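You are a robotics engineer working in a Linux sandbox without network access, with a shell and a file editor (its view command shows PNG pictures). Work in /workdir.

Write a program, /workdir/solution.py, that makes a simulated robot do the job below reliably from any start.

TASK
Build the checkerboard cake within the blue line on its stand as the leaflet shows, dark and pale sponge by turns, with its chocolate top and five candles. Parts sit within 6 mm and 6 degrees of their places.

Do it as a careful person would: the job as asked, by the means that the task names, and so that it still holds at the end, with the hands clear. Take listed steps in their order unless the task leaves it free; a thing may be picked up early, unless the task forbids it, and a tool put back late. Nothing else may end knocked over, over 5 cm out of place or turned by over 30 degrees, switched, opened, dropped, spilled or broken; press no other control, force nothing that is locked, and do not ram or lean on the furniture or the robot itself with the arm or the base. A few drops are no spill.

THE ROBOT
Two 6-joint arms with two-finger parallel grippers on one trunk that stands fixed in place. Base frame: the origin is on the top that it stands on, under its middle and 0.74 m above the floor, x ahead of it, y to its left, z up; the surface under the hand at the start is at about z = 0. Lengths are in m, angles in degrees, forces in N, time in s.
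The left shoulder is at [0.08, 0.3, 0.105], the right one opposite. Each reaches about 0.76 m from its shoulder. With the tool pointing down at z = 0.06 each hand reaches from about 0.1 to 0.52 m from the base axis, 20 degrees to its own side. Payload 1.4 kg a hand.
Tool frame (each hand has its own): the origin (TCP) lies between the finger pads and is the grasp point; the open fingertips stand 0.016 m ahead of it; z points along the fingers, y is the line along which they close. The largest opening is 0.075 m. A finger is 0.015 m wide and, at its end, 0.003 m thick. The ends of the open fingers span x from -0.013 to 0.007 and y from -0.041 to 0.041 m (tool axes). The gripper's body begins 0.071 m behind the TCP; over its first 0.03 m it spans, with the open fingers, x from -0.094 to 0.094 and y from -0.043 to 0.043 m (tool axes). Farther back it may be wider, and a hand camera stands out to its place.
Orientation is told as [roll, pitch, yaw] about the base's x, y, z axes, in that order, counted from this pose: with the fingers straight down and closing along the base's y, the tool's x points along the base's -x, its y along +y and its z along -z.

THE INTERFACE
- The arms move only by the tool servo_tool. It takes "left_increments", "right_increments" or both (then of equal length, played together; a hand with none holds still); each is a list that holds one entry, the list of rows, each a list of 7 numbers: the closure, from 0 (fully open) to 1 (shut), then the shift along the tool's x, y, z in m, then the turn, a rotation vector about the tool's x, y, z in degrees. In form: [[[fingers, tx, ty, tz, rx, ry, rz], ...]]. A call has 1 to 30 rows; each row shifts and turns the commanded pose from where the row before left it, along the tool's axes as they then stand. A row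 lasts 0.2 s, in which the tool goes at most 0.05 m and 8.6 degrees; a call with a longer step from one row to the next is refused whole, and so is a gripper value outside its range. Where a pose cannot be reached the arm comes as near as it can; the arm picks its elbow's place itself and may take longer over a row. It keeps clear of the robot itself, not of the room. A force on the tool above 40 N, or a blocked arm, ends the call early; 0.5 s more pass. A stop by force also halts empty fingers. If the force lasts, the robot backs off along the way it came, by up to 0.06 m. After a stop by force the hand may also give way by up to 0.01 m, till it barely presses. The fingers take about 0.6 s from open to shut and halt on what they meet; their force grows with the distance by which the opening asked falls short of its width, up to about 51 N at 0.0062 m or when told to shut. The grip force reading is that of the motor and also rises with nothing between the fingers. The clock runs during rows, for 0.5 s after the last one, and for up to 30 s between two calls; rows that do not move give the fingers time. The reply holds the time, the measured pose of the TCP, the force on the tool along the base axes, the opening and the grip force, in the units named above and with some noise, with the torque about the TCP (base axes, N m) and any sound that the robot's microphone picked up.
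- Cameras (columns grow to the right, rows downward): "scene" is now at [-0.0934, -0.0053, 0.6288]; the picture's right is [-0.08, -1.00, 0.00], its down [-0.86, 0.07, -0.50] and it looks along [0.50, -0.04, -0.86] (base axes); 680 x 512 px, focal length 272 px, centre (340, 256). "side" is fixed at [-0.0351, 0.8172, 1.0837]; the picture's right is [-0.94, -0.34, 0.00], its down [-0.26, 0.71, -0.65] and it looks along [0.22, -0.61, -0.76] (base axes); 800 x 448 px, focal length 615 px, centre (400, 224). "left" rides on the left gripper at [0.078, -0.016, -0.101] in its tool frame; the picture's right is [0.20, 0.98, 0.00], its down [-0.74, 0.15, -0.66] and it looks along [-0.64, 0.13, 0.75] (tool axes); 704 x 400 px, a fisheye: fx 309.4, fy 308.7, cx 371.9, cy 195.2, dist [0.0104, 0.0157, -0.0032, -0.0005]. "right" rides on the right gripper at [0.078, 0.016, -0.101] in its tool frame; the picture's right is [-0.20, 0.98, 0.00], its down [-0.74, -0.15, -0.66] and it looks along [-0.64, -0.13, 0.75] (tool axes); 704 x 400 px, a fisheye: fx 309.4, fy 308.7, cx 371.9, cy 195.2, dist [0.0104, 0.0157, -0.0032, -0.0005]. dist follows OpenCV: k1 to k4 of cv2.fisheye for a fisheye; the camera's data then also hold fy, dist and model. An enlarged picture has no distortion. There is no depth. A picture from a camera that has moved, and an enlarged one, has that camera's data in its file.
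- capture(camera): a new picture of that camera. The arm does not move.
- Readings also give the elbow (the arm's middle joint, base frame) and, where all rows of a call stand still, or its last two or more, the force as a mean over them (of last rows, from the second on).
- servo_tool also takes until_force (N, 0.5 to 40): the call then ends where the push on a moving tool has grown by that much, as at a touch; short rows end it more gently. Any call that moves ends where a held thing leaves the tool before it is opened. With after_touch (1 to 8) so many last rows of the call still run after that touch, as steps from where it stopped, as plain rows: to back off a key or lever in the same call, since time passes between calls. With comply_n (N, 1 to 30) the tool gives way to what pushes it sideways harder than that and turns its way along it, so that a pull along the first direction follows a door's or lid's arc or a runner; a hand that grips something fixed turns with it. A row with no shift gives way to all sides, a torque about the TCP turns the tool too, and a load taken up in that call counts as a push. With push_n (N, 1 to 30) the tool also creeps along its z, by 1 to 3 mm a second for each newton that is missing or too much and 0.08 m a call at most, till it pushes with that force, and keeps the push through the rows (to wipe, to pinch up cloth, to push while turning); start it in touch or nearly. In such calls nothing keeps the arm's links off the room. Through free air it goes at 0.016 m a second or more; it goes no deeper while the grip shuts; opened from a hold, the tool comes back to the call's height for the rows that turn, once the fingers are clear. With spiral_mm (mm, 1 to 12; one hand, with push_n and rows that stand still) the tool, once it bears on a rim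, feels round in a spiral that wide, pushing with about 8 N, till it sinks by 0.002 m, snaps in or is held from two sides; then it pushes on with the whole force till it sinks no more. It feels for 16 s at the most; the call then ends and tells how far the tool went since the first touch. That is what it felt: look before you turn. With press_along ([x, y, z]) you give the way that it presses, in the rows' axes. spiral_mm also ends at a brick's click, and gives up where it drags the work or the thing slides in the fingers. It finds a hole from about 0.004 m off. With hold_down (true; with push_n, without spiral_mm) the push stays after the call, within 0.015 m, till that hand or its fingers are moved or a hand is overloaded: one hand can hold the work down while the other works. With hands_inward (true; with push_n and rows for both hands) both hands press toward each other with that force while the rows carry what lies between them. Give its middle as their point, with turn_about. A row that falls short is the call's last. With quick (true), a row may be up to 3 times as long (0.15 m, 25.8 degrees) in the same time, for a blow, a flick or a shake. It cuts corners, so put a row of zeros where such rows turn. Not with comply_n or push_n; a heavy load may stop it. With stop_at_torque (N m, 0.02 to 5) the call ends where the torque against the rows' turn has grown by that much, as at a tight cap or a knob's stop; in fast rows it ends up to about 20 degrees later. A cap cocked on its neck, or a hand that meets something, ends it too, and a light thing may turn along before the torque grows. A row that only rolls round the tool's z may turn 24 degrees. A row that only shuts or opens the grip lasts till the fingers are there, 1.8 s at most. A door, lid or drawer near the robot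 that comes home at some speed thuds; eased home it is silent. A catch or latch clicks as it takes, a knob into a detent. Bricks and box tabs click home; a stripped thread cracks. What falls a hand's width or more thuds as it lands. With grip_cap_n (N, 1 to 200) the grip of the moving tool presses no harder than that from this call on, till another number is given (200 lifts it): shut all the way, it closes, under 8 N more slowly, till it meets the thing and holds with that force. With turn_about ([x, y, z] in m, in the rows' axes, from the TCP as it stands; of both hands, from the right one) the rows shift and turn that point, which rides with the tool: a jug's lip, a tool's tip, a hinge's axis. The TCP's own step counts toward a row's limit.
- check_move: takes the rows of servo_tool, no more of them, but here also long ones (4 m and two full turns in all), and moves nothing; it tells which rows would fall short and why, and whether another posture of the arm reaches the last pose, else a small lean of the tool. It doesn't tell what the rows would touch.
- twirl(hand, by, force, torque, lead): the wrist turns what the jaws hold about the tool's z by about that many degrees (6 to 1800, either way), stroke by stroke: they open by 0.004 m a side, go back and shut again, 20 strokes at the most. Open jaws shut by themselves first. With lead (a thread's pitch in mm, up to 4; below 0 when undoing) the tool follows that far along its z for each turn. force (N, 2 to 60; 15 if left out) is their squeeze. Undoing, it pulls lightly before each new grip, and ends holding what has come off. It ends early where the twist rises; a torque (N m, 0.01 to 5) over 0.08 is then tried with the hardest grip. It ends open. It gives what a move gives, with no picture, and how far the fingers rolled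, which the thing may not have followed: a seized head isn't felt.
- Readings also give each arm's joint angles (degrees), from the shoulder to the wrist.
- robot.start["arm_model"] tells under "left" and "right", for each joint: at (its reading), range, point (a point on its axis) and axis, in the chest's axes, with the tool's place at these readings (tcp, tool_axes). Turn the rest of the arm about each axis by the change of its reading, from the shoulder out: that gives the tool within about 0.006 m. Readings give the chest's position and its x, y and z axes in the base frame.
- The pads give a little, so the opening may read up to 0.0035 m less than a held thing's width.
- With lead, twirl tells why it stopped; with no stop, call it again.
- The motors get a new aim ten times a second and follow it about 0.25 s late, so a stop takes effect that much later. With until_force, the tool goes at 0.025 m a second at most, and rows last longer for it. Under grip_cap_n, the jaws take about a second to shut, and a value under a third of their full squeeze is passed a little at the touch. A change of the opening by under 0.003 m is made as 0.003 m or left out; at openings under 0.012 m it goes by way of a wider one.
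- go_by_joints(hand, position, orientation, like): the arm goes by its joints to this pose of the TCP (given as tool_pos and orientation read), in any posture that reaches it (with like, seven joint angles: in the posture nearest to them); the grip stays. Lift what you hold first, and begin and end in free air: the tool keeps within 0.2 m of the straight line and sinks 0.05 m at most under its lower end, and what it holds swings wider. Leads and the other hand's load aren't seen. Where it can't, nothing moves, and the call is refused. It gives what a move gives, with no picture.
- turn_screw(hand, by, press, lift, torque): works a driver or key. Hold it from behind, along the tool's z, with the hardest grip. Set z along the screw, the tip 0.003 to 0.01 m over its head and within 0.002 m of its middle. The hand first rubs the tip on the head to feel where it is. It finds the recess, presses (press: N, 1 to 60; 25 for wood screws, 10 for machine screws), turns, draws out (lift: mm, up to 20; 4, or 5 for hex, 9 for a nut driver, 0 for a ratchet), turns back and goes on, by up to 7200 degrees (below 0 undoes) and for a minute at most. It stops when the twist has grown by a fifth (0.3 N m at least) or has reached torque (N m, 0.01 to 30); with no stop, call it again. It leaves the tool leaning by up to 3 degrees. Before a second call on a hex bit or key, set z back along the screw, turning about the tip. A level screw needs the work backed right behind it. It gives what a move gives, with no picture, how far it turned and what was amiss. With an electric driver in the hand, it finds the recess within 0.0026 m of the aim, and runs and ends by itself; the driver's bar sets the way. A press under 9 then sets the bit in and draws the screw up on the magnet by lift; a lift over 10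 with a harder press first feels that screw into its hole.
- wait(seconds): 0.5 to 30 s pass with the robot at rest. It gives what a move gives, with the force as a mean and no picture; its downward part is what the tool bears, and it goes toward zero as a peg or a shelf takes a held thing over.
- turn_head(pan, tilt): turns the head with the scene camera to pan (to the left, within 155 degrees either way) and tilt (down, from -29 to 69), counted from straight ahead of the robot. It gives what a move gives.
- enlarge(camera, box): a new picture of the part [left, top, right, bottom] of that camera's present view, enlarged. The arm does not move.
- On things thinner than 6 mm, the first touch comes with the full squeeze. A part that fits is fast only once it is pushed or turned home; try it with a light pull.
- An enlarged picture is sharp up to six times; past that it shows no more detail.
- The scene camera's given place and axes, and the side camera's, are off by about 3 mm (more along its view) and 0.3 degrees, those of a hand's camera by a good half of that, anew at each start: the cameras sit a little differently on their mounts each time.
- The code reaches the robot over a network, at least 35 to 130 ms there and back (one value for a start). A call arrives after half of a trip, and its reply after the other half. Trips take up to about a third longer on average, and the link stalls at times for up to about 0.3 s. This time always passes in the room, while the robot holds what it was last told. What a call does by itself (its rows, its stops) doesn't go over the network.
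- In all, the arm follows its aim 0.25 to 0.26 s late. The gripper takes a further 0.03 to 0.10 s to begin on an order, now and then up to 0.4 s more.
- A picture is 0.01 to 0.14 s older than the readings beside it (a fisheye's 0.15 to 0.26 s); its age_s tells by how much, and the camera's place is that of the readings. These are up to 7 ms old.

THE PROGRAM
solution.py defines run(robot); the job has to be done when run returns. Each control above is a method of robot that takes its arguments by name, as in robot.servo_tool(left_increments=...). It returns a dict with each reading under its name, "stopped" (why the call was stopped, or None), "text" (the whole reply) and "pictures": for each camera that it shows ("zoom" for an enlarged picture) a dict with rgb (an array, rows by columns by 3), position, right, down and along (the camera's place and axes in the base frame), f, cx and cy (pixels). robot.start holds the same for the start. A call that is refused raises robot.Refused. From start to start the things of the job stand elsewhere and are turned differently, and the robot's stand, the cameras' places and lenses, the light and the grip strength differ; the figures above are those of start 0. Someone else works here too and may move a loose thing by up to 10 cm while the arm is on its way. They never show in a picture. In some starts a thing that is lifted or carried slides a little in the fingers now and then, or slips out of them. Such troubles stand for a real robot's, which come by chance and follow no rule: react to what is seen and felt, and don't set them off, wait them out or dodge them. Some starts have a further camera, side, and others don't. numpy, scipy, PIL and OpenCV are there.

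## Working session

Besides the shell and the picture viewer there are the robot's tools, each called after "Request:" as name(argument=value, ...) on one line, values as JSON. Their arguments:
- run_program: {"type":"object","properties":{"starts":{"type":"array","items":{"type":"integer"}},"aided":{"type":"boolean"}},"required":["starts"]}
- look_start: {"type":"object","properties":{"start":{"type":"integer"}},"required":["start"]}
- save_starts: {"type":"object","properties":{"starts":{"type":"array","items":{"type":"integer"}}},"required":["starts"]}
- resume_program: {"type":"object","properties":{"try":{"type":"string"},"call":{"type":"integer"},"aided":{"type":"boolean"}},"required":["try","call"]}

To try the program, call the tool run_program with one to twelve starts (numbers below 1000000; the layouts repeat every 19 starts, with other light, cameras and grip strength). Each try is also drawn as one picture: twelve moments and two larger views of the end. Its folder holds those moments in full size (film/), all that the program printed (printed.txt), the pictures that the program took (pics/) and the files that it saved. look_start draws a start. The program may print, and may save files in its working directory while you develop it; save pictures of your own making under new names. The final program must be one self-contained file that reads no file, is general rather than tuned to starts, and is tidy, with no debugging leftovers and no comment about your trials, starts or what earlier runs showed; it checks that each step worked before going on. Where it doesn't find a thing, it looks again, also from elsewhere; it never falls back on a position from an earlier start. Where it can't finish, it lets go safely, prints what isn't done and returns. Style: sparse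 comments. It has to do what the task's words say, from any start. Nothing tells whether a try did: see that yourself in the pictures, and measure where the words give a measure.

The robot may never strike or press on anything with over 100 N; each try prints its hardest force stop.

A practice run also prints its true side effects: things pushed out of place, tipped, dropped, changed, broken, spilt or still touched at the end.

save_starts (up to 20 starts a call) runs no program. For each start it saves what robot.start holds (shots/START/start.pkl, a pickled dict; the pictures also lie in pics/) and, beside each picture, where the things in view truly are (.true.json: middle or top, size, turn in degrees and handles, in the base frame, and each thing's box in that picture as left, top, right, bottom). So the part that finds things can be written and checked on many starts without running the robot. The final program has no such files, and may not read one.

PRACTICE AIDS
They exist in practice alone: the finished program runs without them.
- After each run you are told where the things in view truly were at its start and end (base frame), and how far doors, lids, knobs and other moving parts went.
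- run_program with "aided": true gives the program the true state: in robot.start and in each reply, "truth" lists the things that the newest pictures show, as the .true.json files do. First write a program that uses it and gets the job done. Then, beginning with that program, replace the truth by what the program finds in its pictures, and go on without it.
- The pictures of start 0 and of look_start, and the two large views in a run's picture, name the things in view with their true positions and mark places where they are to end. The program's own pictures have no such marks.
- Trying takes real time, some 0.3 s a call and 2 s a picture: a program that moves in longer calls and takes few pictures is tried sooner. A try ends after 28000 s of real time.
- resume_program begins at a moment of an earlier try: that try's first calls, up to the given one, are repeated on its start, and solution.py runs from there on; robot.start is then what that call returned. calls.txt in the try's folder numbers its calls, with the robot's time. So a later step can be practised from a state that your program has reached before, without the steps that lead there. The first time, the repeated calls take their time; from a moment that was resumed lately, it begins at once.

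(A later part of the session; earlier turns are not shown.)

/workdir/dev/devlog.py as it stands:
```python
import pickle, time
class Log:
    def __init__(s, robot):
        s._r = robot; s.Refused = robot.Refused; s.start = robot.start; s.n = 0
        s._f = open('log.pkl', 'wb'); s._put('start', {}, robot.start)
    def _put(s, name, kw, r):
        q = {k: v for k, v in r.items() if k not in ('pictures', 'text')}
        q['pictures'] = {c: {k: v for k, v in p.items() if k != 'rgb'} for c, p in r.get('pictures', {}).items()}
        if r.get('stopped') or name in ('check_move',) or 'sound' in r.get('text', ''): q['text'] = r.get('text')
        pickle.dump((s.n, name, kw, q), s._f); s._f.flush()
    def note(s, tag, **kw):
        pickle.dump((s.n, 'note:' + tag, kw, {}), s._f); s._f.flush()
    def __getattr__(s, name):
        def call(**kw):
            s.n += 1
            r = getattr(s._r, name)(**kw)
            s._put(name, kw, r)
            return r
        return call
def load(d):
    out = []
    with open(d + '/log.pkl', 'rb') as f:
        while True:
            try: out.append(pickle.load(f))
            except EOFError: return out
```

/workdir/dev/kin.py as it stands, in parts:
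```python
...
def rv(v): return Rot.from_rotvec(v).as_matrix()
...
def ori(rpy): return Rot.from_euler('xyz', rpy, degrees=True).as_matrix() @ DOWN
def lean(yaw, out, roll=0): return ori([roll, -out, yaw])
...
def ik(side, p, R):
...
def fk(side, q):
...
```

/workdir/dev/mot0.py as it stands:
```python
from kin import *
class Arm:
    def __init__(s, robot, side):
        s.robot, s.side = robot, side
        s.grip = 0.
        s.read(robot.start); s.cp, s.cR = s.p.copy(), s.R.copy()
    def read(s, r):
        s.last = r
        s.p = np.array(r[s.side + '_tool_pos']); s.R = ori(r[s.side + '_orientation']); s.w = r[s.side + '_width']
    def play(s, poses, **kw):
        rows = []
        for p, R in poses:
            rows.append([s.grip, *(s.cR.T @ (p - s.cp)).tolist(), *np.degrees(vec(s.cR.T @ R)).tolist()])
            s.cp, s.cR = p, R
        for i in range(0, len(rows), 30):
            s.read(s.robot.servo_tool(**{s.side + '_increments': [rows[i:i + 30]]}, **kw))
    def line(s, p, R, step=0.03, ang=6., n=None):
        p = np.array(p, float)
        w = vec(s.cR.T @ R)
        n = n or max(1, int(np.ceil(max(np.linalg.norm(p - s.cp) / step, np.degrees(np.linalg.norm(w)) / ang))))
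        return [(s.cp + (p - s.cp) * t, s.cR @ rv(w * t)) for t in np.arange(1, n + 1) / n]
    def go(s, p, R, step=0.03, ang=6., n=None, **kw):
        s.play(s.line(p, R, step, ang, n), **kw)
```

```bash
cd /workdir/dev; cat > an1.py <<'EOF'
import sys
from kin import *
import devlog
np.set_printoptions(precision=2,suppress=True,linewidth=200)
L=devlog.load(sys.argv[1])
cp=np.array(L[0][3]['right_tool_pos']); cR=ori(L[0][3]['right_orientation'])
mode=None; E={}
for n,name,kw,r in L[1:]:
    if name.startswith('note'): mode=name; continue
    if name!='servo_tool': continue
    for row in kw['right_increments'][0]:
        cp=cp+cR@row[1:4]; cR=cR@rv(np.radians(row[4:]))
    p=np.array(r['right_tool_pos']); R=ori(r['right_orientation'])
    dq=ik('right',p,R)-ik('right',cp,cR)
    Z=rv([0,0,np.radians(28)])
    E.setdefault(mode,[]).append(np.r_[Z.T@(p-cp)*1e3,dq])
    if mode in(None,'note:steps') and n%2==0: print(n,Z.T@(cp-[.4,-.12,.13])*1e3,Z.T@(p-cp)*1e3,dq)
for m,e in E.items(): print(m,'mean',np.mean(e,0),'sd',np.std(e,0))
EOF
python3 an1.py ../runs/004_start0
```

```text
2 [0. 0. 0.] [-1.37 -2.78  1.7 ] [-0.45 -0.39  0.1   0.18  0.04 -0.14]
4 [1.4 0.  0. ] [-2.23 -2.62  0.4 ] [-0.43 -0.49  0.5  -0.01  0.07 -0.06]
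6 [2.8 0.  0. ] [-3.24 -1.47 -0.4 ] [-0.26 -0.72  0.96 -0.24  0.08 -0.04]
8 [4.2 0.  0. ] [-1.32 -0.97  0.5 ] [-0.19 -0.57  0.65 -0.38  0.09 -0.01]
10 [5.6 0.  0. ] [-1.06 -0.83  0.2 ] [-0.16 -0.51  0.65 -0.44  0.08 -0.03]
12 [7. 0. 0.] [-1.   -1.49  0.2 ] [-0.26 -0.5   0.64 -0.44  0.08 -0.04]
14 [5.6 0.  0. ] [ 0.28 -0.86  0.1 ] [-0.17 -0.21  0.31 -0.4   0.09 -0.03]
16 [4.2 0.  0. ] [ 0.41 -1.55 -0.9 ] [-0.27 -0.    0.23 -0.33  0.09 -0.03]
18 [2.8 0.  0. ] [ 1.15 -1.08 -1.2 ] [-0.19  0.25 -0.04 -0.22  0.06 -0.1 ]
20 [1.4 0.  0. ] [ 0.77 -0.81 -1.6 ] [-0.15  0.26  0.02 -0.18  0.04 -0.13]
22 [0. 0. 0.] [ 0.57 -0.64 -0.7 ] [-0.13  0.22 -0.13  0.01  0.07 -0.06]
24 [0.  1.4 0. ] [ 0.49 -1.55 -1.5 ] [-0.28  0.2   0.08 -0.18  0.13  0.07]
26 [0.  2.8 0. ] [ 0.44 -1.11 -1.9 ] [-0.23  0.28  0.05 -0.13  0.2   0.21]
28 [0.  4.2 0. ] [ 0.14 -0.54 -1.5 ] [-0.18  0.21  0.04 -0.05  0.28  0.16]
30 [0.  5.6 0. ] [ 0.08 -0.77 -1.4 ] [-0.22  0.19  0.04 -0.03  0.29  0.2 ]
32 [0. 7. 0.] [ 0.26 -0.12 -1.6 ] [-0.11  0.24  0.03 -0.07  0.25  0.1 ]
34 [0.  5.6 0. ] [ 0.33  0.34 -1.4 ] [-0.08  0.25 -0.03 -0.02  0.29 -0.02]
36 [0.  4.2 0. ] [ 0.17  0.81 -1.5 ] [ 0.01  0.22  0.03 -0.05  0.22 -0.19]
38 [0.  2.8 0. ] [ 0.42  1.39 -1.4 ] [ 0.09  0.27 -0.06 -0.02  0.22 -0.17]
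40 [0.  1.4 0. ] [ 0.23  0.52 -1.4 ] [ 0.01  0.23 -0.01 -0.02  0.11 -0.19]
42 [0. 0. 0.] [ 0.07  1.21 -1.4 ] [ 0.16  0.2   0.03 -0.03 -0.05 -0.33]
44 [0.  0.  1.4] [ 0.47  0.88 -2.1 ] [ 0.11  0.28  0.09 -0.17 -0.03 -0.28]
46 [0.  0.  2.8] [ 0.48  1.11 -2.4 ] [ 0.15  0.19  0.29 -0.38 -0.05 -0.32]
48 [0.  0.  4.2] [-0.34  0.63 -2.9 ] [ 0.07  0.09  0.5  -0.39 -0.01 -0.25]
50 [0.  0.  5.6] [-0.02  0.81 -2.5 ] [ 0.1   0.16  0.32 -0.29 -0.03 -0.27]
52 [0. 0. 7.] [-0.17  0.32 -2.2 ] [ 0.02  0.13  0.29 -0.22  0.01 -0.2 ]
54 [0.  0.  5.6] [-0.13  0.18 -0.8 ] [-0.01  0.15 -0.05  0.1   0.06 -0.08]
56 [0.  0.  4.2] [0.41 0.35 0.6 ] [ 0.02  0.19 -0.39  0.3   0.05 -0.11]
58 [0.  0.  2.8] [0.19 0.35 0.8 ] [ 0.02  0.14 -0.37  0.33  0.05 -0.11]
60 [0.  0.  1.4] [-0.54  0.06 -0.6 ] [-0.03  0.16 -0.12  0.27  0.07 -0.06]
62 [0. 0. 0.] [-0.  -0.   0.3] [-0.03  0.18 -0.34  0.35  0.03 -0.15]
None mean [-0.51 -1.6   0.3  -0.25  0.04 -0.12  0.22  0.04 -0.  ] sd [0.86 1.19 1.4  0.2  0.43 0.22 0.04 0.01 0.14]
note:steps mean [-0.13 -0.22 -0.99 -0.08  0.05  0.14 -0.11  0.09 -0.08] sd [0.91 0.97 1.11 0.15 0.29 0.32 0.24 0.1  0.14]
note:plain mean [-1.   -0.04 -2.12 -0.04  0.1   0.28 -0.03  0.06 -0.08] sd [0.89 0.88 1.71 0.15 0.3  0.3  0.23 0.11 0.16]
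note:slow mean [ 0.34  0.46 -1.03  0.02  0.28 -0.15  0.1   0.09 -0.12] sd [0.93 0.91 1.3  0.18 0.23 0.28 0.2  0.17 0.22]
note:dither mean [ 0.54  0.29 -0.51  0.03  0.24 -0.21  0.1   0.02 -0.05] sd [0.49 0.64 0.61 0.12 0.11 0.16 0.12 0.16 0.11]
note:dither_small mean [ 0.99  0.31 -0.4  -0.01  0.31 -0.31  0.1   0.12 -0.06] sd [0.43 0.47 0.5  0.09 0.08 0.13 0.14 0.08 0.09]
note:down mean [ 2.52  0.25  2.75  0.01  0.68 -1.48  0.91  0.04 -0.08] sd [0.63 0.51 1.56 0.09 0.23 0.33 0.2  0.13 0.1 ]
```

```bash
cd /workdir/dev; cat > ../solution.py <<'EOF'
import sys; sys.path.insert(0, '/workdir/dev')
from mot0 import *
import devlog
def dither(a, T, R):
    q = ik(a.side, np.array(T), R)
    a.play([fk(a.side, q + k * np.array([1, 1, -1.3, 1.5, 1.5, 1.5])) for k in [0.6, -0.5, 0.4, -0.3, 0.2, -0.15, 0.1, 0]])
def run(robot):
    robot = devlog.Log(robot)
    a = Arm(robot, 'right'); b = Arm(robot, 'left')
    a.go(a.p + [0, 0, 0.02], lean(0, 20))
    b.go(b.p + [0, 0, 0.02], lean(0, 20))
    S = np.array([0.417, -0.07, 0])
    for P, yaw, th in [((0.41, -0.08, 0.14), 30, 15), ((0.41, -0.08, 0.10), 30, 15), ((0.41, -0.08, 0.075), 30, 15),
                       ((0.41, -0.08, 0.10), 30, 25), ((0.41, -0.08, 0.14), 30, 25), ((0.41, -0.08, 0.20), 30, 30),
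                       ((0.38, -0.02, 0.14), 35, 25), ((0.44, -0.13, 0.14), 25, 25), ((0.41, -0.08, 0.14), 0, 25), ((0.41, -0.08, 0.14), 60, 25),
                       ((0.35, -0.12, 0.13), 30, 10), ((0.30, -0.15, 0.15), 30, 15), ((0.41, -0.08, 0.14), 30, 15)]:
        a.go(P, lean(yaw, th)); robot.capture(camera='right')
        dither(a, P, lean(yaw, th)); robot.capture(camera='right')
    robot.note('small')
    P = np.array(P); R = lean(30, 15)
    for d in [(0, .004, 0), (0, -.004, 0), (0, .004, 0), (.004, 0, 0), (-.004, 0, 0), (0, 0, -.006), (0, 0, .006)]:
        a.go(P + d, R); robot.capture(camera='right')
    robot.note('top')
    a.go((0.42, -0.40, 0.12), lean(-15, 15))
    a.go((0.44, -0.40, 0.075), lean(-15, 15)); robot.capture(camera='right'); robot.enlarge(camera='right', box=[220, 10, 520, 310])
    a.go((0.44, -0.40, 0.06), lean(-15, 35)); robot.capture(camera='right'); robot.enlarge(camera='right', box=[220, 30, 520, 330])
    robot.enlarge(camera='right', box=[310, 50, 430, 170])
    robot.note('candles')
    a.go((0.40, -0.30, 0.13), lean(0, 25))
    a.go((0.25, -0.14, 0.13), lean(40, 25))
    a.go((0.244, -0.125, 0.108), lean(43, 30)); robot.capture(camera='right'); robot.enlarge(camera='right', box=[290, 0, 450, 160])
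    robot.note('left')
    b.go((0.44, 0.125, 0.09), lean(-25, 20)); robot.capture(camera='left'); robot.enlarge(camera='left', box=[200, 0, 540, 300])
    b.go((0.292, 0.13, 0.08), lean(-35, 20)); robot.capture(camera='left'); robot.enlarge(camera='left', box=[220, 0, 520, 300])
    robot.note('gripper')
    a.go((0.33, -0.15, 0.14), lean(0, 15))
    b.go((0.33, 0.08, 0.16), lean(-60, 30))
    b.go((0.30, 0.08, 0.16), lean(-90, 40)); robot.capture(camera='left'); robot.enlarge(camera='left', box=[200, 0, 560, 360])
    robot.enlarge(camera='scene', box=[320, 90, 480, 260])
    robot.enlarge(camera='side', box=[280, 40, 480, 240])
EOF
```

```text
(no output)
```

Request:
run_program(starts=[0])

```text
start 0: the program ran to its end; ended at 76 s after 94 calls; force stops 0; side effects: none; picture: runs/005_start0/film.png
truly, at the start (base frame, m): cake stand middle [0.417, -0.07, 0.034], turned -90.0 degrees; chocolate sponge round middle [0.312, -0.23, 0.027], turned -90.0 degrees; small vanilla sponge ring middle [0.241, -0.476, 0.027], turned 3.0 degrees; large chocolate sponge ring middle [0.454, 0.29, 0.027], turned -90.0 degrees; vanilla sponge round middle [0.397, -0.253, 0.027], turned 139.0 degrees; small chocolate sponge ring middle [0.22, -0.331, 0.027], turned 63.0 degrees; large vanilla sponge ring middle [0.29, 0.29, 0.027], turned -90.0 degrees; chocolate sponge round middle [0.479, -0.214, 0.027], turned 159.0 degrees; small vanilla sponge ring middle [0.292, 0.13, 0.027], turned -90.0 degrees; large chocolate sponge ring middle [0.452, 0.125, 0.027], turned -90.0 degrees; chocolate cake top middle [0.442, -0.4, 0.026], turned -90.0 degrees; birthday candle middle [0.244, 0.01, 0.054], turned -90.0 degrees; birthday candle middle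 [0.244, -0.035, 0.054], turned -90.0 degrees; birthday candle middle [0.244, -0.08, 0.054], turned -90.0 degrees; birthday candle middle [0.244, -0.125, 0.054], turned -90.0 degrees; birthday candle middle [0.244, -0.17, 0.054], turned -90.0 degrees
truly, at the end (base frame, m): cake stand middle [0.417, -0.07, 0.034], turned -90.0 degrees; chocolate sponge round middle [0.312, -0.23, 0.027], turned -90.0 degrees; small vanilla sponge ring middle [0.241, -0.476, 0.027], turned 3.0 degrees; large chocolate sponge ring middle [0.454, 0.29, 0.027], turned -90.0 degrees; vanilla sponge round middle [0.397, -0.253, 0.027], turned 139.0 degrees; small chocolate sponge ring middle [0.22, -0.331, 0.027], turned 63.0 degrees; large vanilla sponge ring middle [0.29, 0.29, 0.027], turned -90.0 degrees; chocolate sponge round middle [0.479, -0.214, 0.027], turned 159.0 degrees; small vanilla sponge ring middle [0.292, 0.13, 0.027], turned -90.0 degrees; large chocolate sponge ring middle [0.452, 0.125, 0.027], turned -90.0 degrees; chocolate cake top middle [0.442, -0.4, 0.026], turned -90.0 degrees; birthday candle middle [0.244, 0.01, 0.054], turned -90.0 degrees; birthday candle middle [0.244, -0.035, 0.054], turned -90.0 degrees; birthday candle middle [0.244, -0.08, 0.054], turned -90.0 degrees; birthday candle middle [0.244, -0.125, 0.054], turned -90.0 degrees; birthday candle middle [0.244, -0.17, 0.054], turned -90.0 degrees
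```

```bash
cd /workdir; ls runs/005*/pics/*.png | xargs -n1 basename | tr '\n' ' '
```

```text
000_left.png 000_right.png 000_scene.png 000_side.png 004_right.png 007_right.png 009_right.png 011_right.png 013_right.png 016_right.png 018_right.png 020_right.png 022_right.png 025_right.png 027_right.png 029_right.png 031_right.png 034_right.png 036_right.png 038_right.png 041_right.png 043_right.png 045_right.png 048_right.png 050_right.png 052_right.png 055_right.png 057_right.png 059_right.png 062_right.png 064_right.png 066_right.png 068_right.png 070_right.png 072_right.png 074_right.png 077_right.png 080_right.png 081_zoom.png 084_right.png 085_zoom.png 086_zoom.png 090_right.png 091_zoom.png 094_left.png 095_zoom.png 097_left.png 098_zoom.png 103_left.png 104_zoom.png 105_zoom.png 106_zoom.png 
```

```bash
cd /workdir; cat > dev/mont.py <<'EOF'
import sys, cv2, numpy as np
def mont(ims, cols, out, w=None):
    ims=[cv2.imread(i) if isinstance(i,str) else i for i in ims]
    if w: ims=[cv2.resize(i,(w,int(i.shape[0]*w/i.shape[1])),interpolation=cv2.INTER_AREA) for i in ims]
    H=max(i.shape[0] for i in ims); W=max(i.shape[1] for i in ims)
    ims=[np.pad(i,((0,H-i.shape[0]),(0,W-i.shape[1]),(0,0))) for i in ims]
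    while len(ims)%cols: ims.append(np.zeros_like(ims[0]))
    cv2.imwrite(out,np.vstack([np.hstack(ims[i:i+cols]) for i in range(0,len(ims),cols)]))
if __name__=='__main__':
    import glob
    d=glob.glob(f'/workdir/runs/{sys.argv[1]}*')[0]
    mont([glob.glob(f'{d}/pics/{int(n):03d}_*.png')[0] for n in sys.argv[4:]],int(sys.argv[2]),'/workdir/pics/a.png',int(sys.argv[3]) or None)
EOF
python3 dev/mont.py 005 2 0 4 13 22 31 80 90; cp pics/a.png pics/b.png; python3 dev/mont.py 005 3 560 85 86 91 95 98 104; cp pics/a.png pics/c.png; python3 dev/mont.py 005 2 0 105 106
```

```text
(no output)
```

View /workdir/pics/b.png

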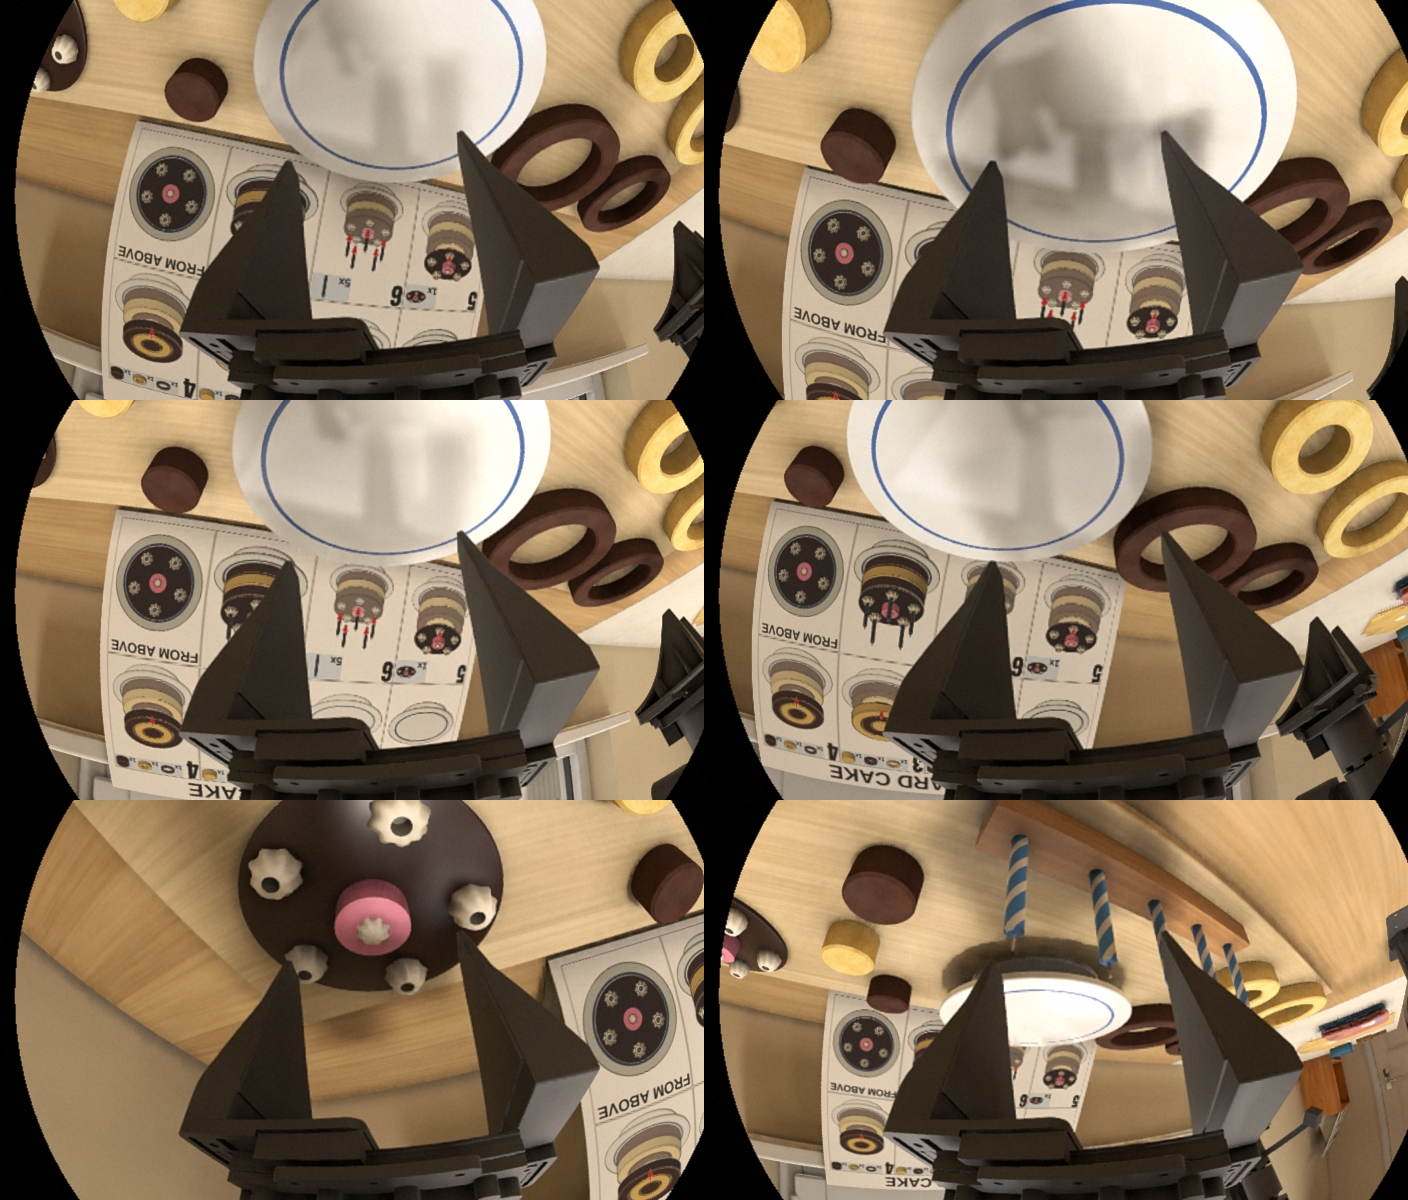

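View /workdir/pics/c.png

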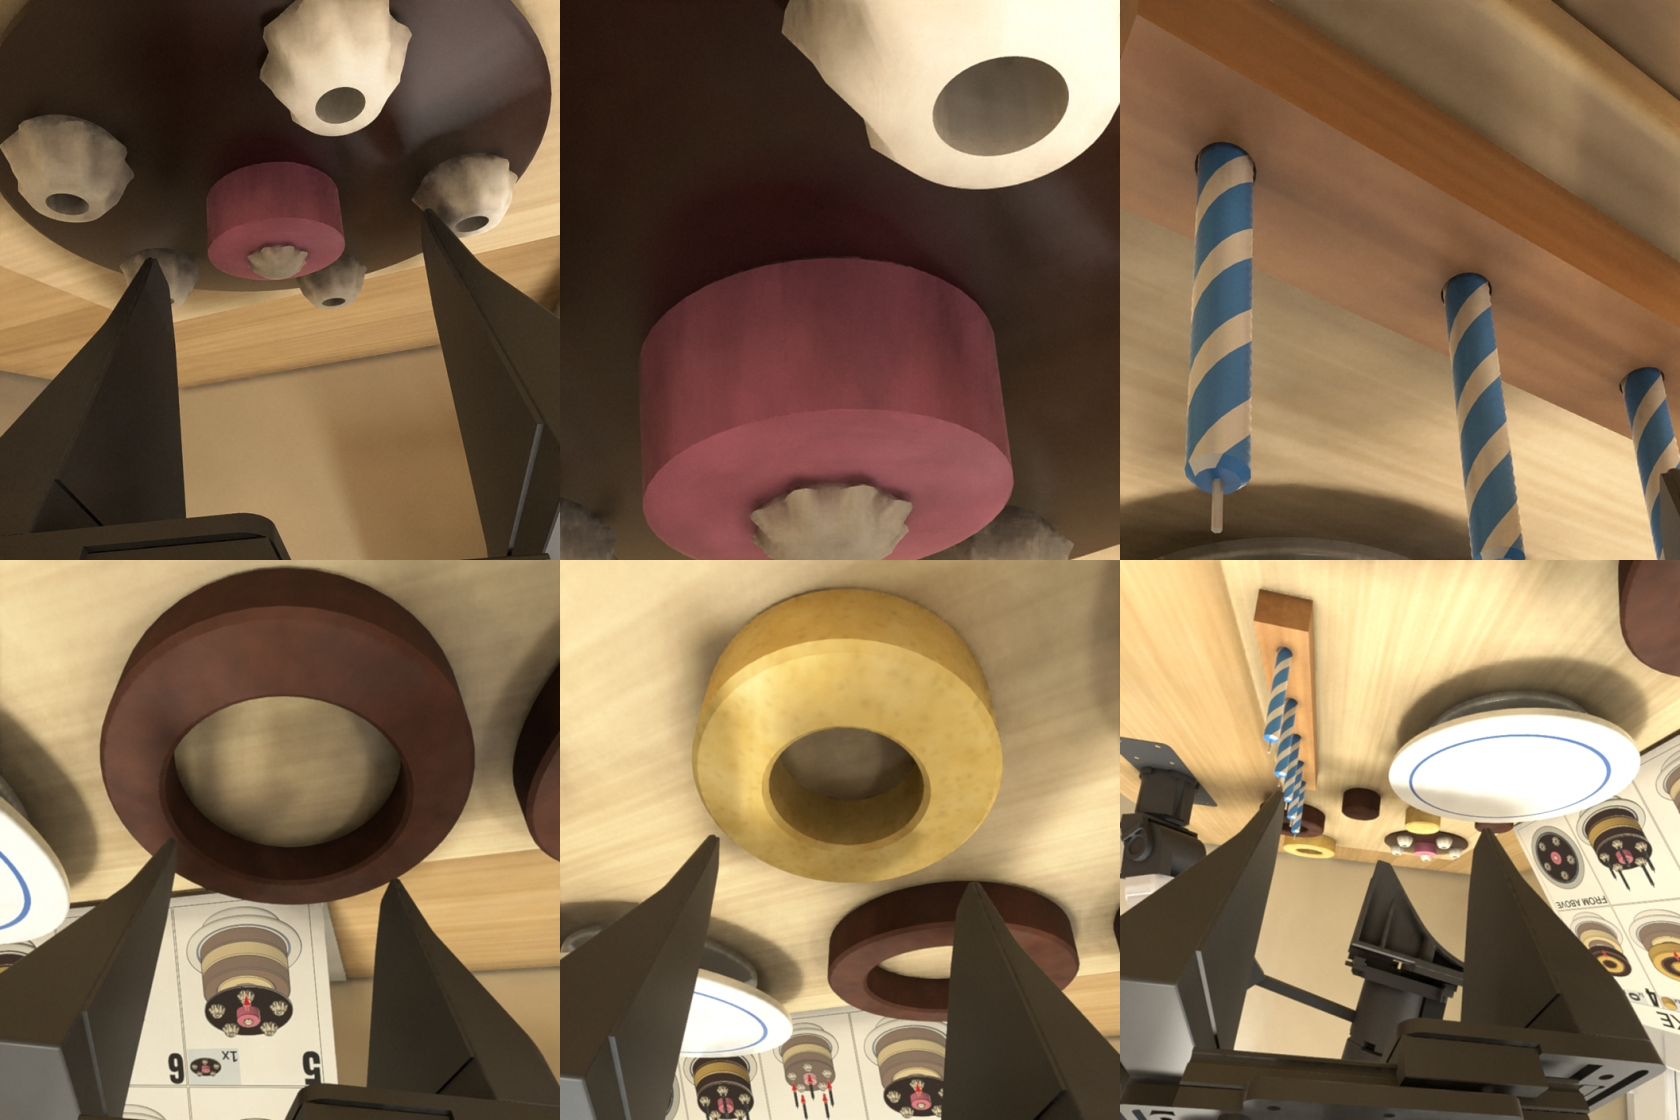

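View /workdir/pics/a.png

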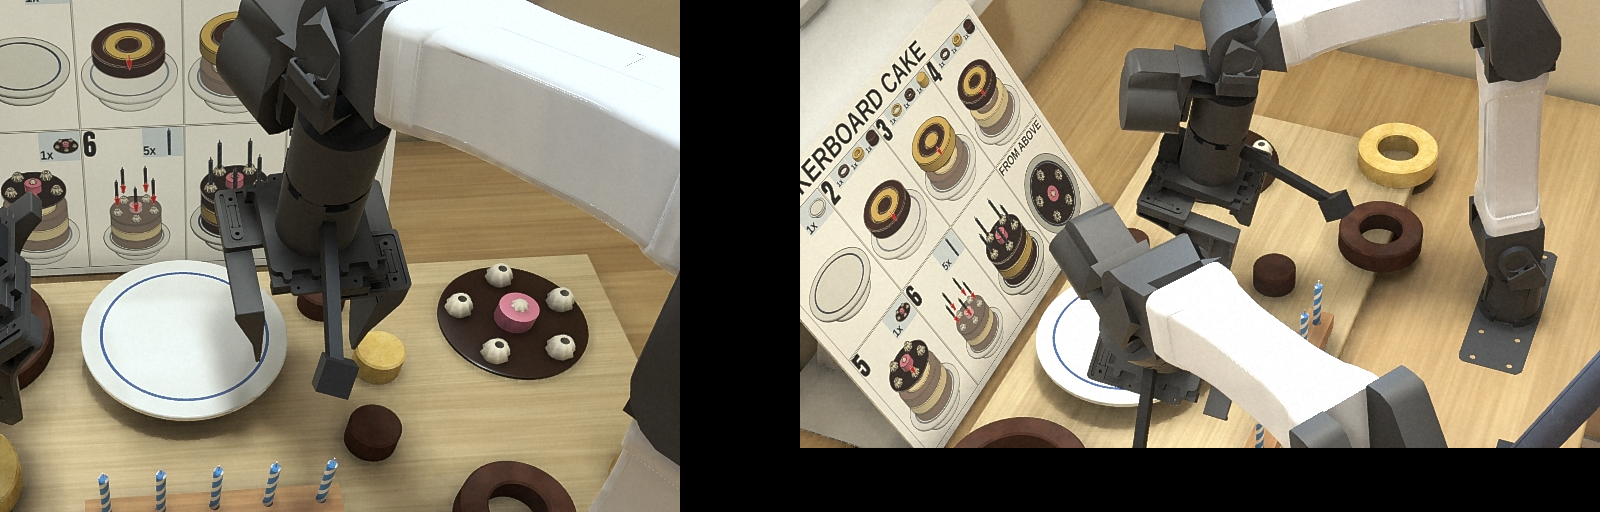

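```bash
cd /workdir/dev; cat > vis0.py <<'EOF'
import numpy as np, cv2, json, glob
from kin import *
class View:
    def __init__(s, pic):
        s.rgb = np.asarray(pic['rgb']); s.img = s.rgb.astype(np.float32)
        s.t = np.array(pic['position'], float)
        u, _, vt = np.linalg.svd(np.array([pic['right'], pic['down'], pic['along']], float).T); s.R = u @ vt
        s.f = np.array([pic['f'], pic.get('fy', pic['f'])]); s.c = np.array([pic['cx'], pic['cy']]) - 0.5
        s.k = pic.get('dist') if pic.get('model') == 'fisheye' else None
    def project(s, P):
        q = (np.asarray(P) - s.t) @ s.R
        if s.k is None: return q[..., :2] / np.maximum(q[..., 2:], 1e-4) * s.f + s.c
        r = np.maximum(np.hypot(q[..., 0], q[..., 1]), 1e-9); a = np.arctan2(r, q[..., 2]); b = a * a; k = s.k
        return q[..., :2] * (a * (1 + b * (k[0] + b * (k[1] + b * (k[2] + b * k[3])))) / r)[..., None] * s.f + s.c
    def rays(s, uv):
        m = (np.asarray(uv, float) - s.c) / s.f
        if s.k is None: q = np.concatenate([m, np.ones_like(m[..., :1])], -1)
        else:
            d = np.maximum(np.hypot(m[..., 0], m[..., 1]), 1e-9); a = d.copy(); k = s.k
            for _ in range(8):
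                b = a * a; a = d / (1 + b * (k[0] + b * (k[1] + b * (k[2] + b * k[3]))))
            q = np.concatenate([m * (np.sin(a) / d)[..., None], np.cos(a)[..., None]], -1)
        return (q / np.linalg.norm(q, axis=-1, keepdims=True)) @ s.R.T
    def sample(s, uv, img=None):
        uv = np.asarray(uv, np.float32)
        return cv2.remap(s.img if img is None else img, uv[..., 0], uv[..., 1], cv2.INTER_LINEAR, borderMode=cv2.BORDER_REPLICATE)
def loadpic(f):
    if isinstance(f, tuple): f = glob.glob(f'/workdir/runs/{f[0]:03d}*/pics/{f[1]:03d}_*.png')[0]
    d = json.load(open(f[:-4] + '.json')); d['rgb'] = cv2.imread(f)[..., ::-1].copy(); return d
EOF
cat > col.py <<'EOF'
from vis0 import *
import pickle
np.set_printoptions(precision=2,suppress=True,linewidth=200)
for s in range(0,19):
    d=pickle.load(open(f'../shots/{s}/start.pkl','rb'))
    v=View(d['pictures']['scene'])
    T=json.load(open(f'../shots/{s}/pics/000_scene.true.json'))['things']
    g=lambda n:max([t for t in T if t['name']==n],key=lambda t:t['centre'][1])['centre']
    a=np.linspace(0,6.28,40)
    def ring(c,r,z): return np.median(v.sample(v.project(np.c_[c[0]+r*np.cos(a),c[1]+r*np.sin(a),a*0+z])[None])[0],0)
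    o=[ring(g('cake stand'),.05,.054),ring(g('large chocolate sponge ring'),.06,.04),ring(g('small vanilla sponge ring'),.036,.04),ring(g('small vanilla sponge ring'),.07,.014),ring([.1,-.1],.03,0)]
    print(s,' | '.join('%3d %3d %3d (%.2f %.2f)'%(*c,np.log(c[0]/c[1]),np.log(c[1]/c[2])) for c in o))
EOF
python3 col.py
```

```text
0 238 247 242 (-0.04 0.02) |  67  46  36 (0.37 0.23) | 231 209 127 (0.10 0.50) | 189 172 133 (0.09 0.26) | 201 180 140 (0.11 0.25)
1 238 233 228 (0.02 0.02) |  66  44  35 (0.41 0.23) | 228 194 118 (0.16 0.50) | 184 160 124 (0.14 0.26) | 200 170 132 (0.16 0.25)
2 225 219 198 (0.02 0.10) |  70  47  35 (0.38 0.31) | 236 200 114 (0.16 0.56) | 192 167 121 (0.13 0.32) | 198 167 120 (0.17 0.33)
3 241 214 188 (0.12 0.13) |  63  40  27 (0.45 0.39) | 235 180  97 (0.27 0.61) | 193 150 103 (0.26 0.37) | 204 153 105 (0.29 0.37)
4 254 245 226 (0.04 0.08) |  77  48  32 (0.47 0.40) | 254 210 122 (0.19 0.54) | 219 174 125 (0.23 0.33) | 233 179 129 (0.26 0.33)
5 170 161 151 (0.05 0.07) |  79  51  41 (0.44 0.21) | 237 206 128 (0.14 0.47) | 200 171 132 (0.15 0.26) | 204 169 128 (0.19 0.28)
6 243 231 209 (0.05 0.10) |  83  54  40 (0.43 0.29) | 249 208 120 (0.18 0.55) | 206 173 125 (0.17 0.32) | 213 174 125 (0.20 0.33)
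7 234 217 193 (0.08 0.12) |  70  44  31 (0.47 0.34) | 225 179  98 (0.23 0.60) | 186 149 102 (0.22 0.37) | 203 158 109 (0.25 0.37)
8 220 206 190 (0.07 0.08) |  66  42  32 (0.44 0.28) | 223 182 104 (0.20 0.56) | 177 147 108 (0.18 0.31) | 190 153 112 (0.21 0.31)
9 229 213 195 (0.07 0.09) |  67  42  31 (0.46 0.31) | 220 175  98 (0.23 0.58) | 179 147 105 (0.20 0.33) | 191 152 109 (0.23 0.34)
10 244 229 209 (0.06 0.09) |  68  43  31 (0.45 0.32) | 239 193 107 (0.21 0.59) | 188 155 110 (0.19 0.35) | 207 166 119 (0.22 0.33)
11 231 228 218 (0.01 0.04) |  66  44  34 (0.40 0.26) | 225 192 113 (0.16 0.53) | 180 157 117 (0.14 0.29) | 198 166 123 (0.17 0.30)
12 243 232 215 (0.05 0.08) |  70  45  34 (0.45 0.27) | 234 193 111 (0.19 0.56) | 188 157 113 (0.18 0.32) | 205 167 121 (0.20 0.32)
13 254 254 241 (0.00 0.05) |  67  46  33 (0.38 0.32) | 254 217 126 (0.16 0.54) | 216 181 133 (0.18 0.31) | 229 187 136 (0.20 0.32)
14 231 216 193 (0.06 0.11) |  76  46  31 (0.50 0.38) | 234 196 115 (0.18 0.54) | 199 163 116 (0.20 0.34) | 209 165 115 (0.24 0.35)
15 156 145 127 (0.07 0.14) |  79  51  37 (0.44 0.31) | 230 196 115 (0.16 0.53) | 197 162 116 (0.19 0.33) | 204 163 115 (0.23 0.34)
16 178 167 148 (0.06 0.12) |  82  55  37 (0.40 0.39) | 249 208 120 (0.18 0.55) | 199 169 121 (0.17 0.33) | 211 173 122 (0.20 0.34)
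17 167 155 138 (0.07 0.11) |  78  48  35 (0.47 0.32) | 241 196 111 (0.21 0.57) | 197 162 116 (0.20 0.33) | 208 165 116 (0.23 0.35)
18 236 219 196 (0.08 0.11) |  64  40  28 (0.48 0.36) | 233 187 104 (0.22 0.59) | 184 151 106 (0.20 0.35) | 198 158 111 (0.23 0.35)
```

```bash
cd /workdir/dev; cat > meas.py <<'EOF'
from vis0 import *
from scipy.optimize import least_squares
from mont import mont
np.set_printoptions(precision=2,suppress=True,linewidth=200)
def frame(n):
    n=n/np.linalg.norm(n); x=np.array([1.,0,0]); x=x-n*(x@n); x/=np.linalg.norm(x); return np.c_[x,np.cross(n,x),n]
def circ(c,F,r,z,a): return c+np.stack([r*np.cos(a),r*np.sin(a),z+0*a],-1)@F.T
def search(v,uv,nr,reach,sig=0.8):
    t=np.arange(-reach-3,reach+3.01,.25)
    p=v.sample(uv[:,None]+nr[:,None]*t[None,:,None],v.sm)
    from scipy.ndimage import gaussian_filter1d
    g=np.linalg.norm(gaussian_filter1d(np.log(p+10),sig*4,axis=1,order=1),axis=2)*4
    g2=g*(abs(t)<=reach)*np.exp(-.5*(t/reach)**2)
    i=np.clip(g2.argmax(1),1,len(t)-2); k=np.arange(len(i))
    for _ in range(6):
        i=np.clip(i+(g[k,i+1]>g[k,i])*1-(g[k,i-1]>g[k,i])*1,1,len(t)-2)
    a,b,c=g[k,i-1],g[k,i],g[k,i+1]
    return t[i]+.25*np.clip(.5*(a-c)/np.minimum(a-2*b+c,-1e-9),-1,1),b
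def fit(v,model,x0,reaches,prior=None,thr=0.01,draw=None):
    """model(x)-> (N,2,3) point and neighbour along the edge"""
    x=np.array(x0,float); v.sm=cv2.GaussianBlur(v.img,(0,0),0.7)
    for reach in reaches:
        P=v.project(model(x)); uv=P[:,0]; tg=P[:,1]-uv; tg/=np.linalg.norm(tg,axis=1)[:,None]; nr=tg[:,::-1]*[1,-1]
        off,g=search(v,uv,nr,reach); H,W=v.img.shape[:2]
        ok=(g>thr)&(uv[:,0]>3)&(uv[:,1]>3)&(uv[:,0]<W-4)&(uv[:,1]<H-4)
        tgt=uv+nr*off[:,None]
        def f(x):
            r=((v.project(model(x)[:,0])-tgt)*nr).sum(1)[ok]
            return r if prior is None else np.r_[r,prior(x)]
        o=least_squares(f,x,loss='cauchy',f_scale=max(.3,reach/5),x_scale='jac',diff_step=None); x=o.x
    im=v.rgb[...,::-1].copy()
    for u in v.project(model(x)[:,0]): cv2.circle(im,tuple(np.int32(np.round(u*16))),12,(0,255,0),-1,cv2.LINE_AA,4)
    return x,np.median(abs(o.fun)),im
def arcs(c,F,L):
    out=[]
    for r,z,a0,a1 in L:
        a=np.radians(np.arange(a0,a1,3.)); out.append(np.stack([circ(c,F,r,z,a),circ(c,F,r,z,a+.01)],1))
    return np.concatenate(out)
if __name__=='__main__':
    v=View(loadpic((2,6)))
    m=lambda x:arcs(np.r_[x[:2],.054],np.eye(3),[(x[2],0,0,360),(x[3],0,0,360),(x[4],0,-80,80)])
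    # initial from blue pixels
    ys,xs=np.nonzero((v.img[...,2]>v.img[...,0]+40)&(np.arange(512)[:,None]<280)); d=v.rays(np.c_[xs,ys]); P=v.t+d*((.054-v.t[2])/d[:,2])[:,None]
    o=least_squares(lambda x:np.hypot(P[:,0]-x[0],P[:,1]-x[1])-x[2],[.4,0,.08]); print(o.x*1e3,np.percentile(o.fun,[1,99])*1e3)
    x,e,im=fit(v,m,[*o.x[:2],o.x[2]-.0015,o.x[2]+.0015,.095],[2,1.5,1]); print(x*1e3,e)
    ims=[]
    for n,c,R,r in ((95,[.452,.125,.014],.072,.049),(98,[.292,.13,.014],.0475,.025)):
        v=View(loadpic((5,n))); az=np.degrees(np.arctan2(*(v.t-c)[1::-1]))
        def m(x,full=False):
            F=frame(np.array([x[3],x[4],1])); r,ch,H=(x[5],x[6],x[7]) if len(x)>5 else (r0,.002,.026)
            L=[(R,ch,az-45,az+45),(R,H-ch,az+75,az+110),(R,H-ch,az-110,az-75),(R-ch,H,az+150,az+210),(r,ch,az+140,az+220)]
            if len(x)>5: L+=[(R-ch,H,az-50,az+50),(R,H-ch,az-50,az+50),(r+ch,H,az+100,az+260),(r,H-ch,az+100,az+260)]
            return arcs(x[:3],F,L)
        r0=r
        x,e,im=fit(v,m,[*c,0,0],[40,30,20,10,5,3,2]); print(x*1e3,e)
        x,e,im=fit(v,m,[*x,r,.002,.026],[3,3,2,2,1.5],thr=.004); print(x*1e3,e); ims.append(im)
    mont(ims,2,'../pics/a.png')
EOF
python3 meas.py
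```

```text
[414.9  -69.14  76.4 ] [-1.35  1.36]
[414.89 -69.13  75.15  77.67  94.15] 0.09363295126994031
[448.82 122.14  12.63  25.09  31.41] 0.1247622039964367
[448.82 122.13  12.62  22.49  32.08  48.82   2.05  26.05] 0.1585404218566261
[287.02 128.26  13.82  27.68  28.7 ] 0.36159861350411937
[287.5  128.01  13.8   30.4   25.66  24.41   2.04  25.97] 0.13304187458558037
```

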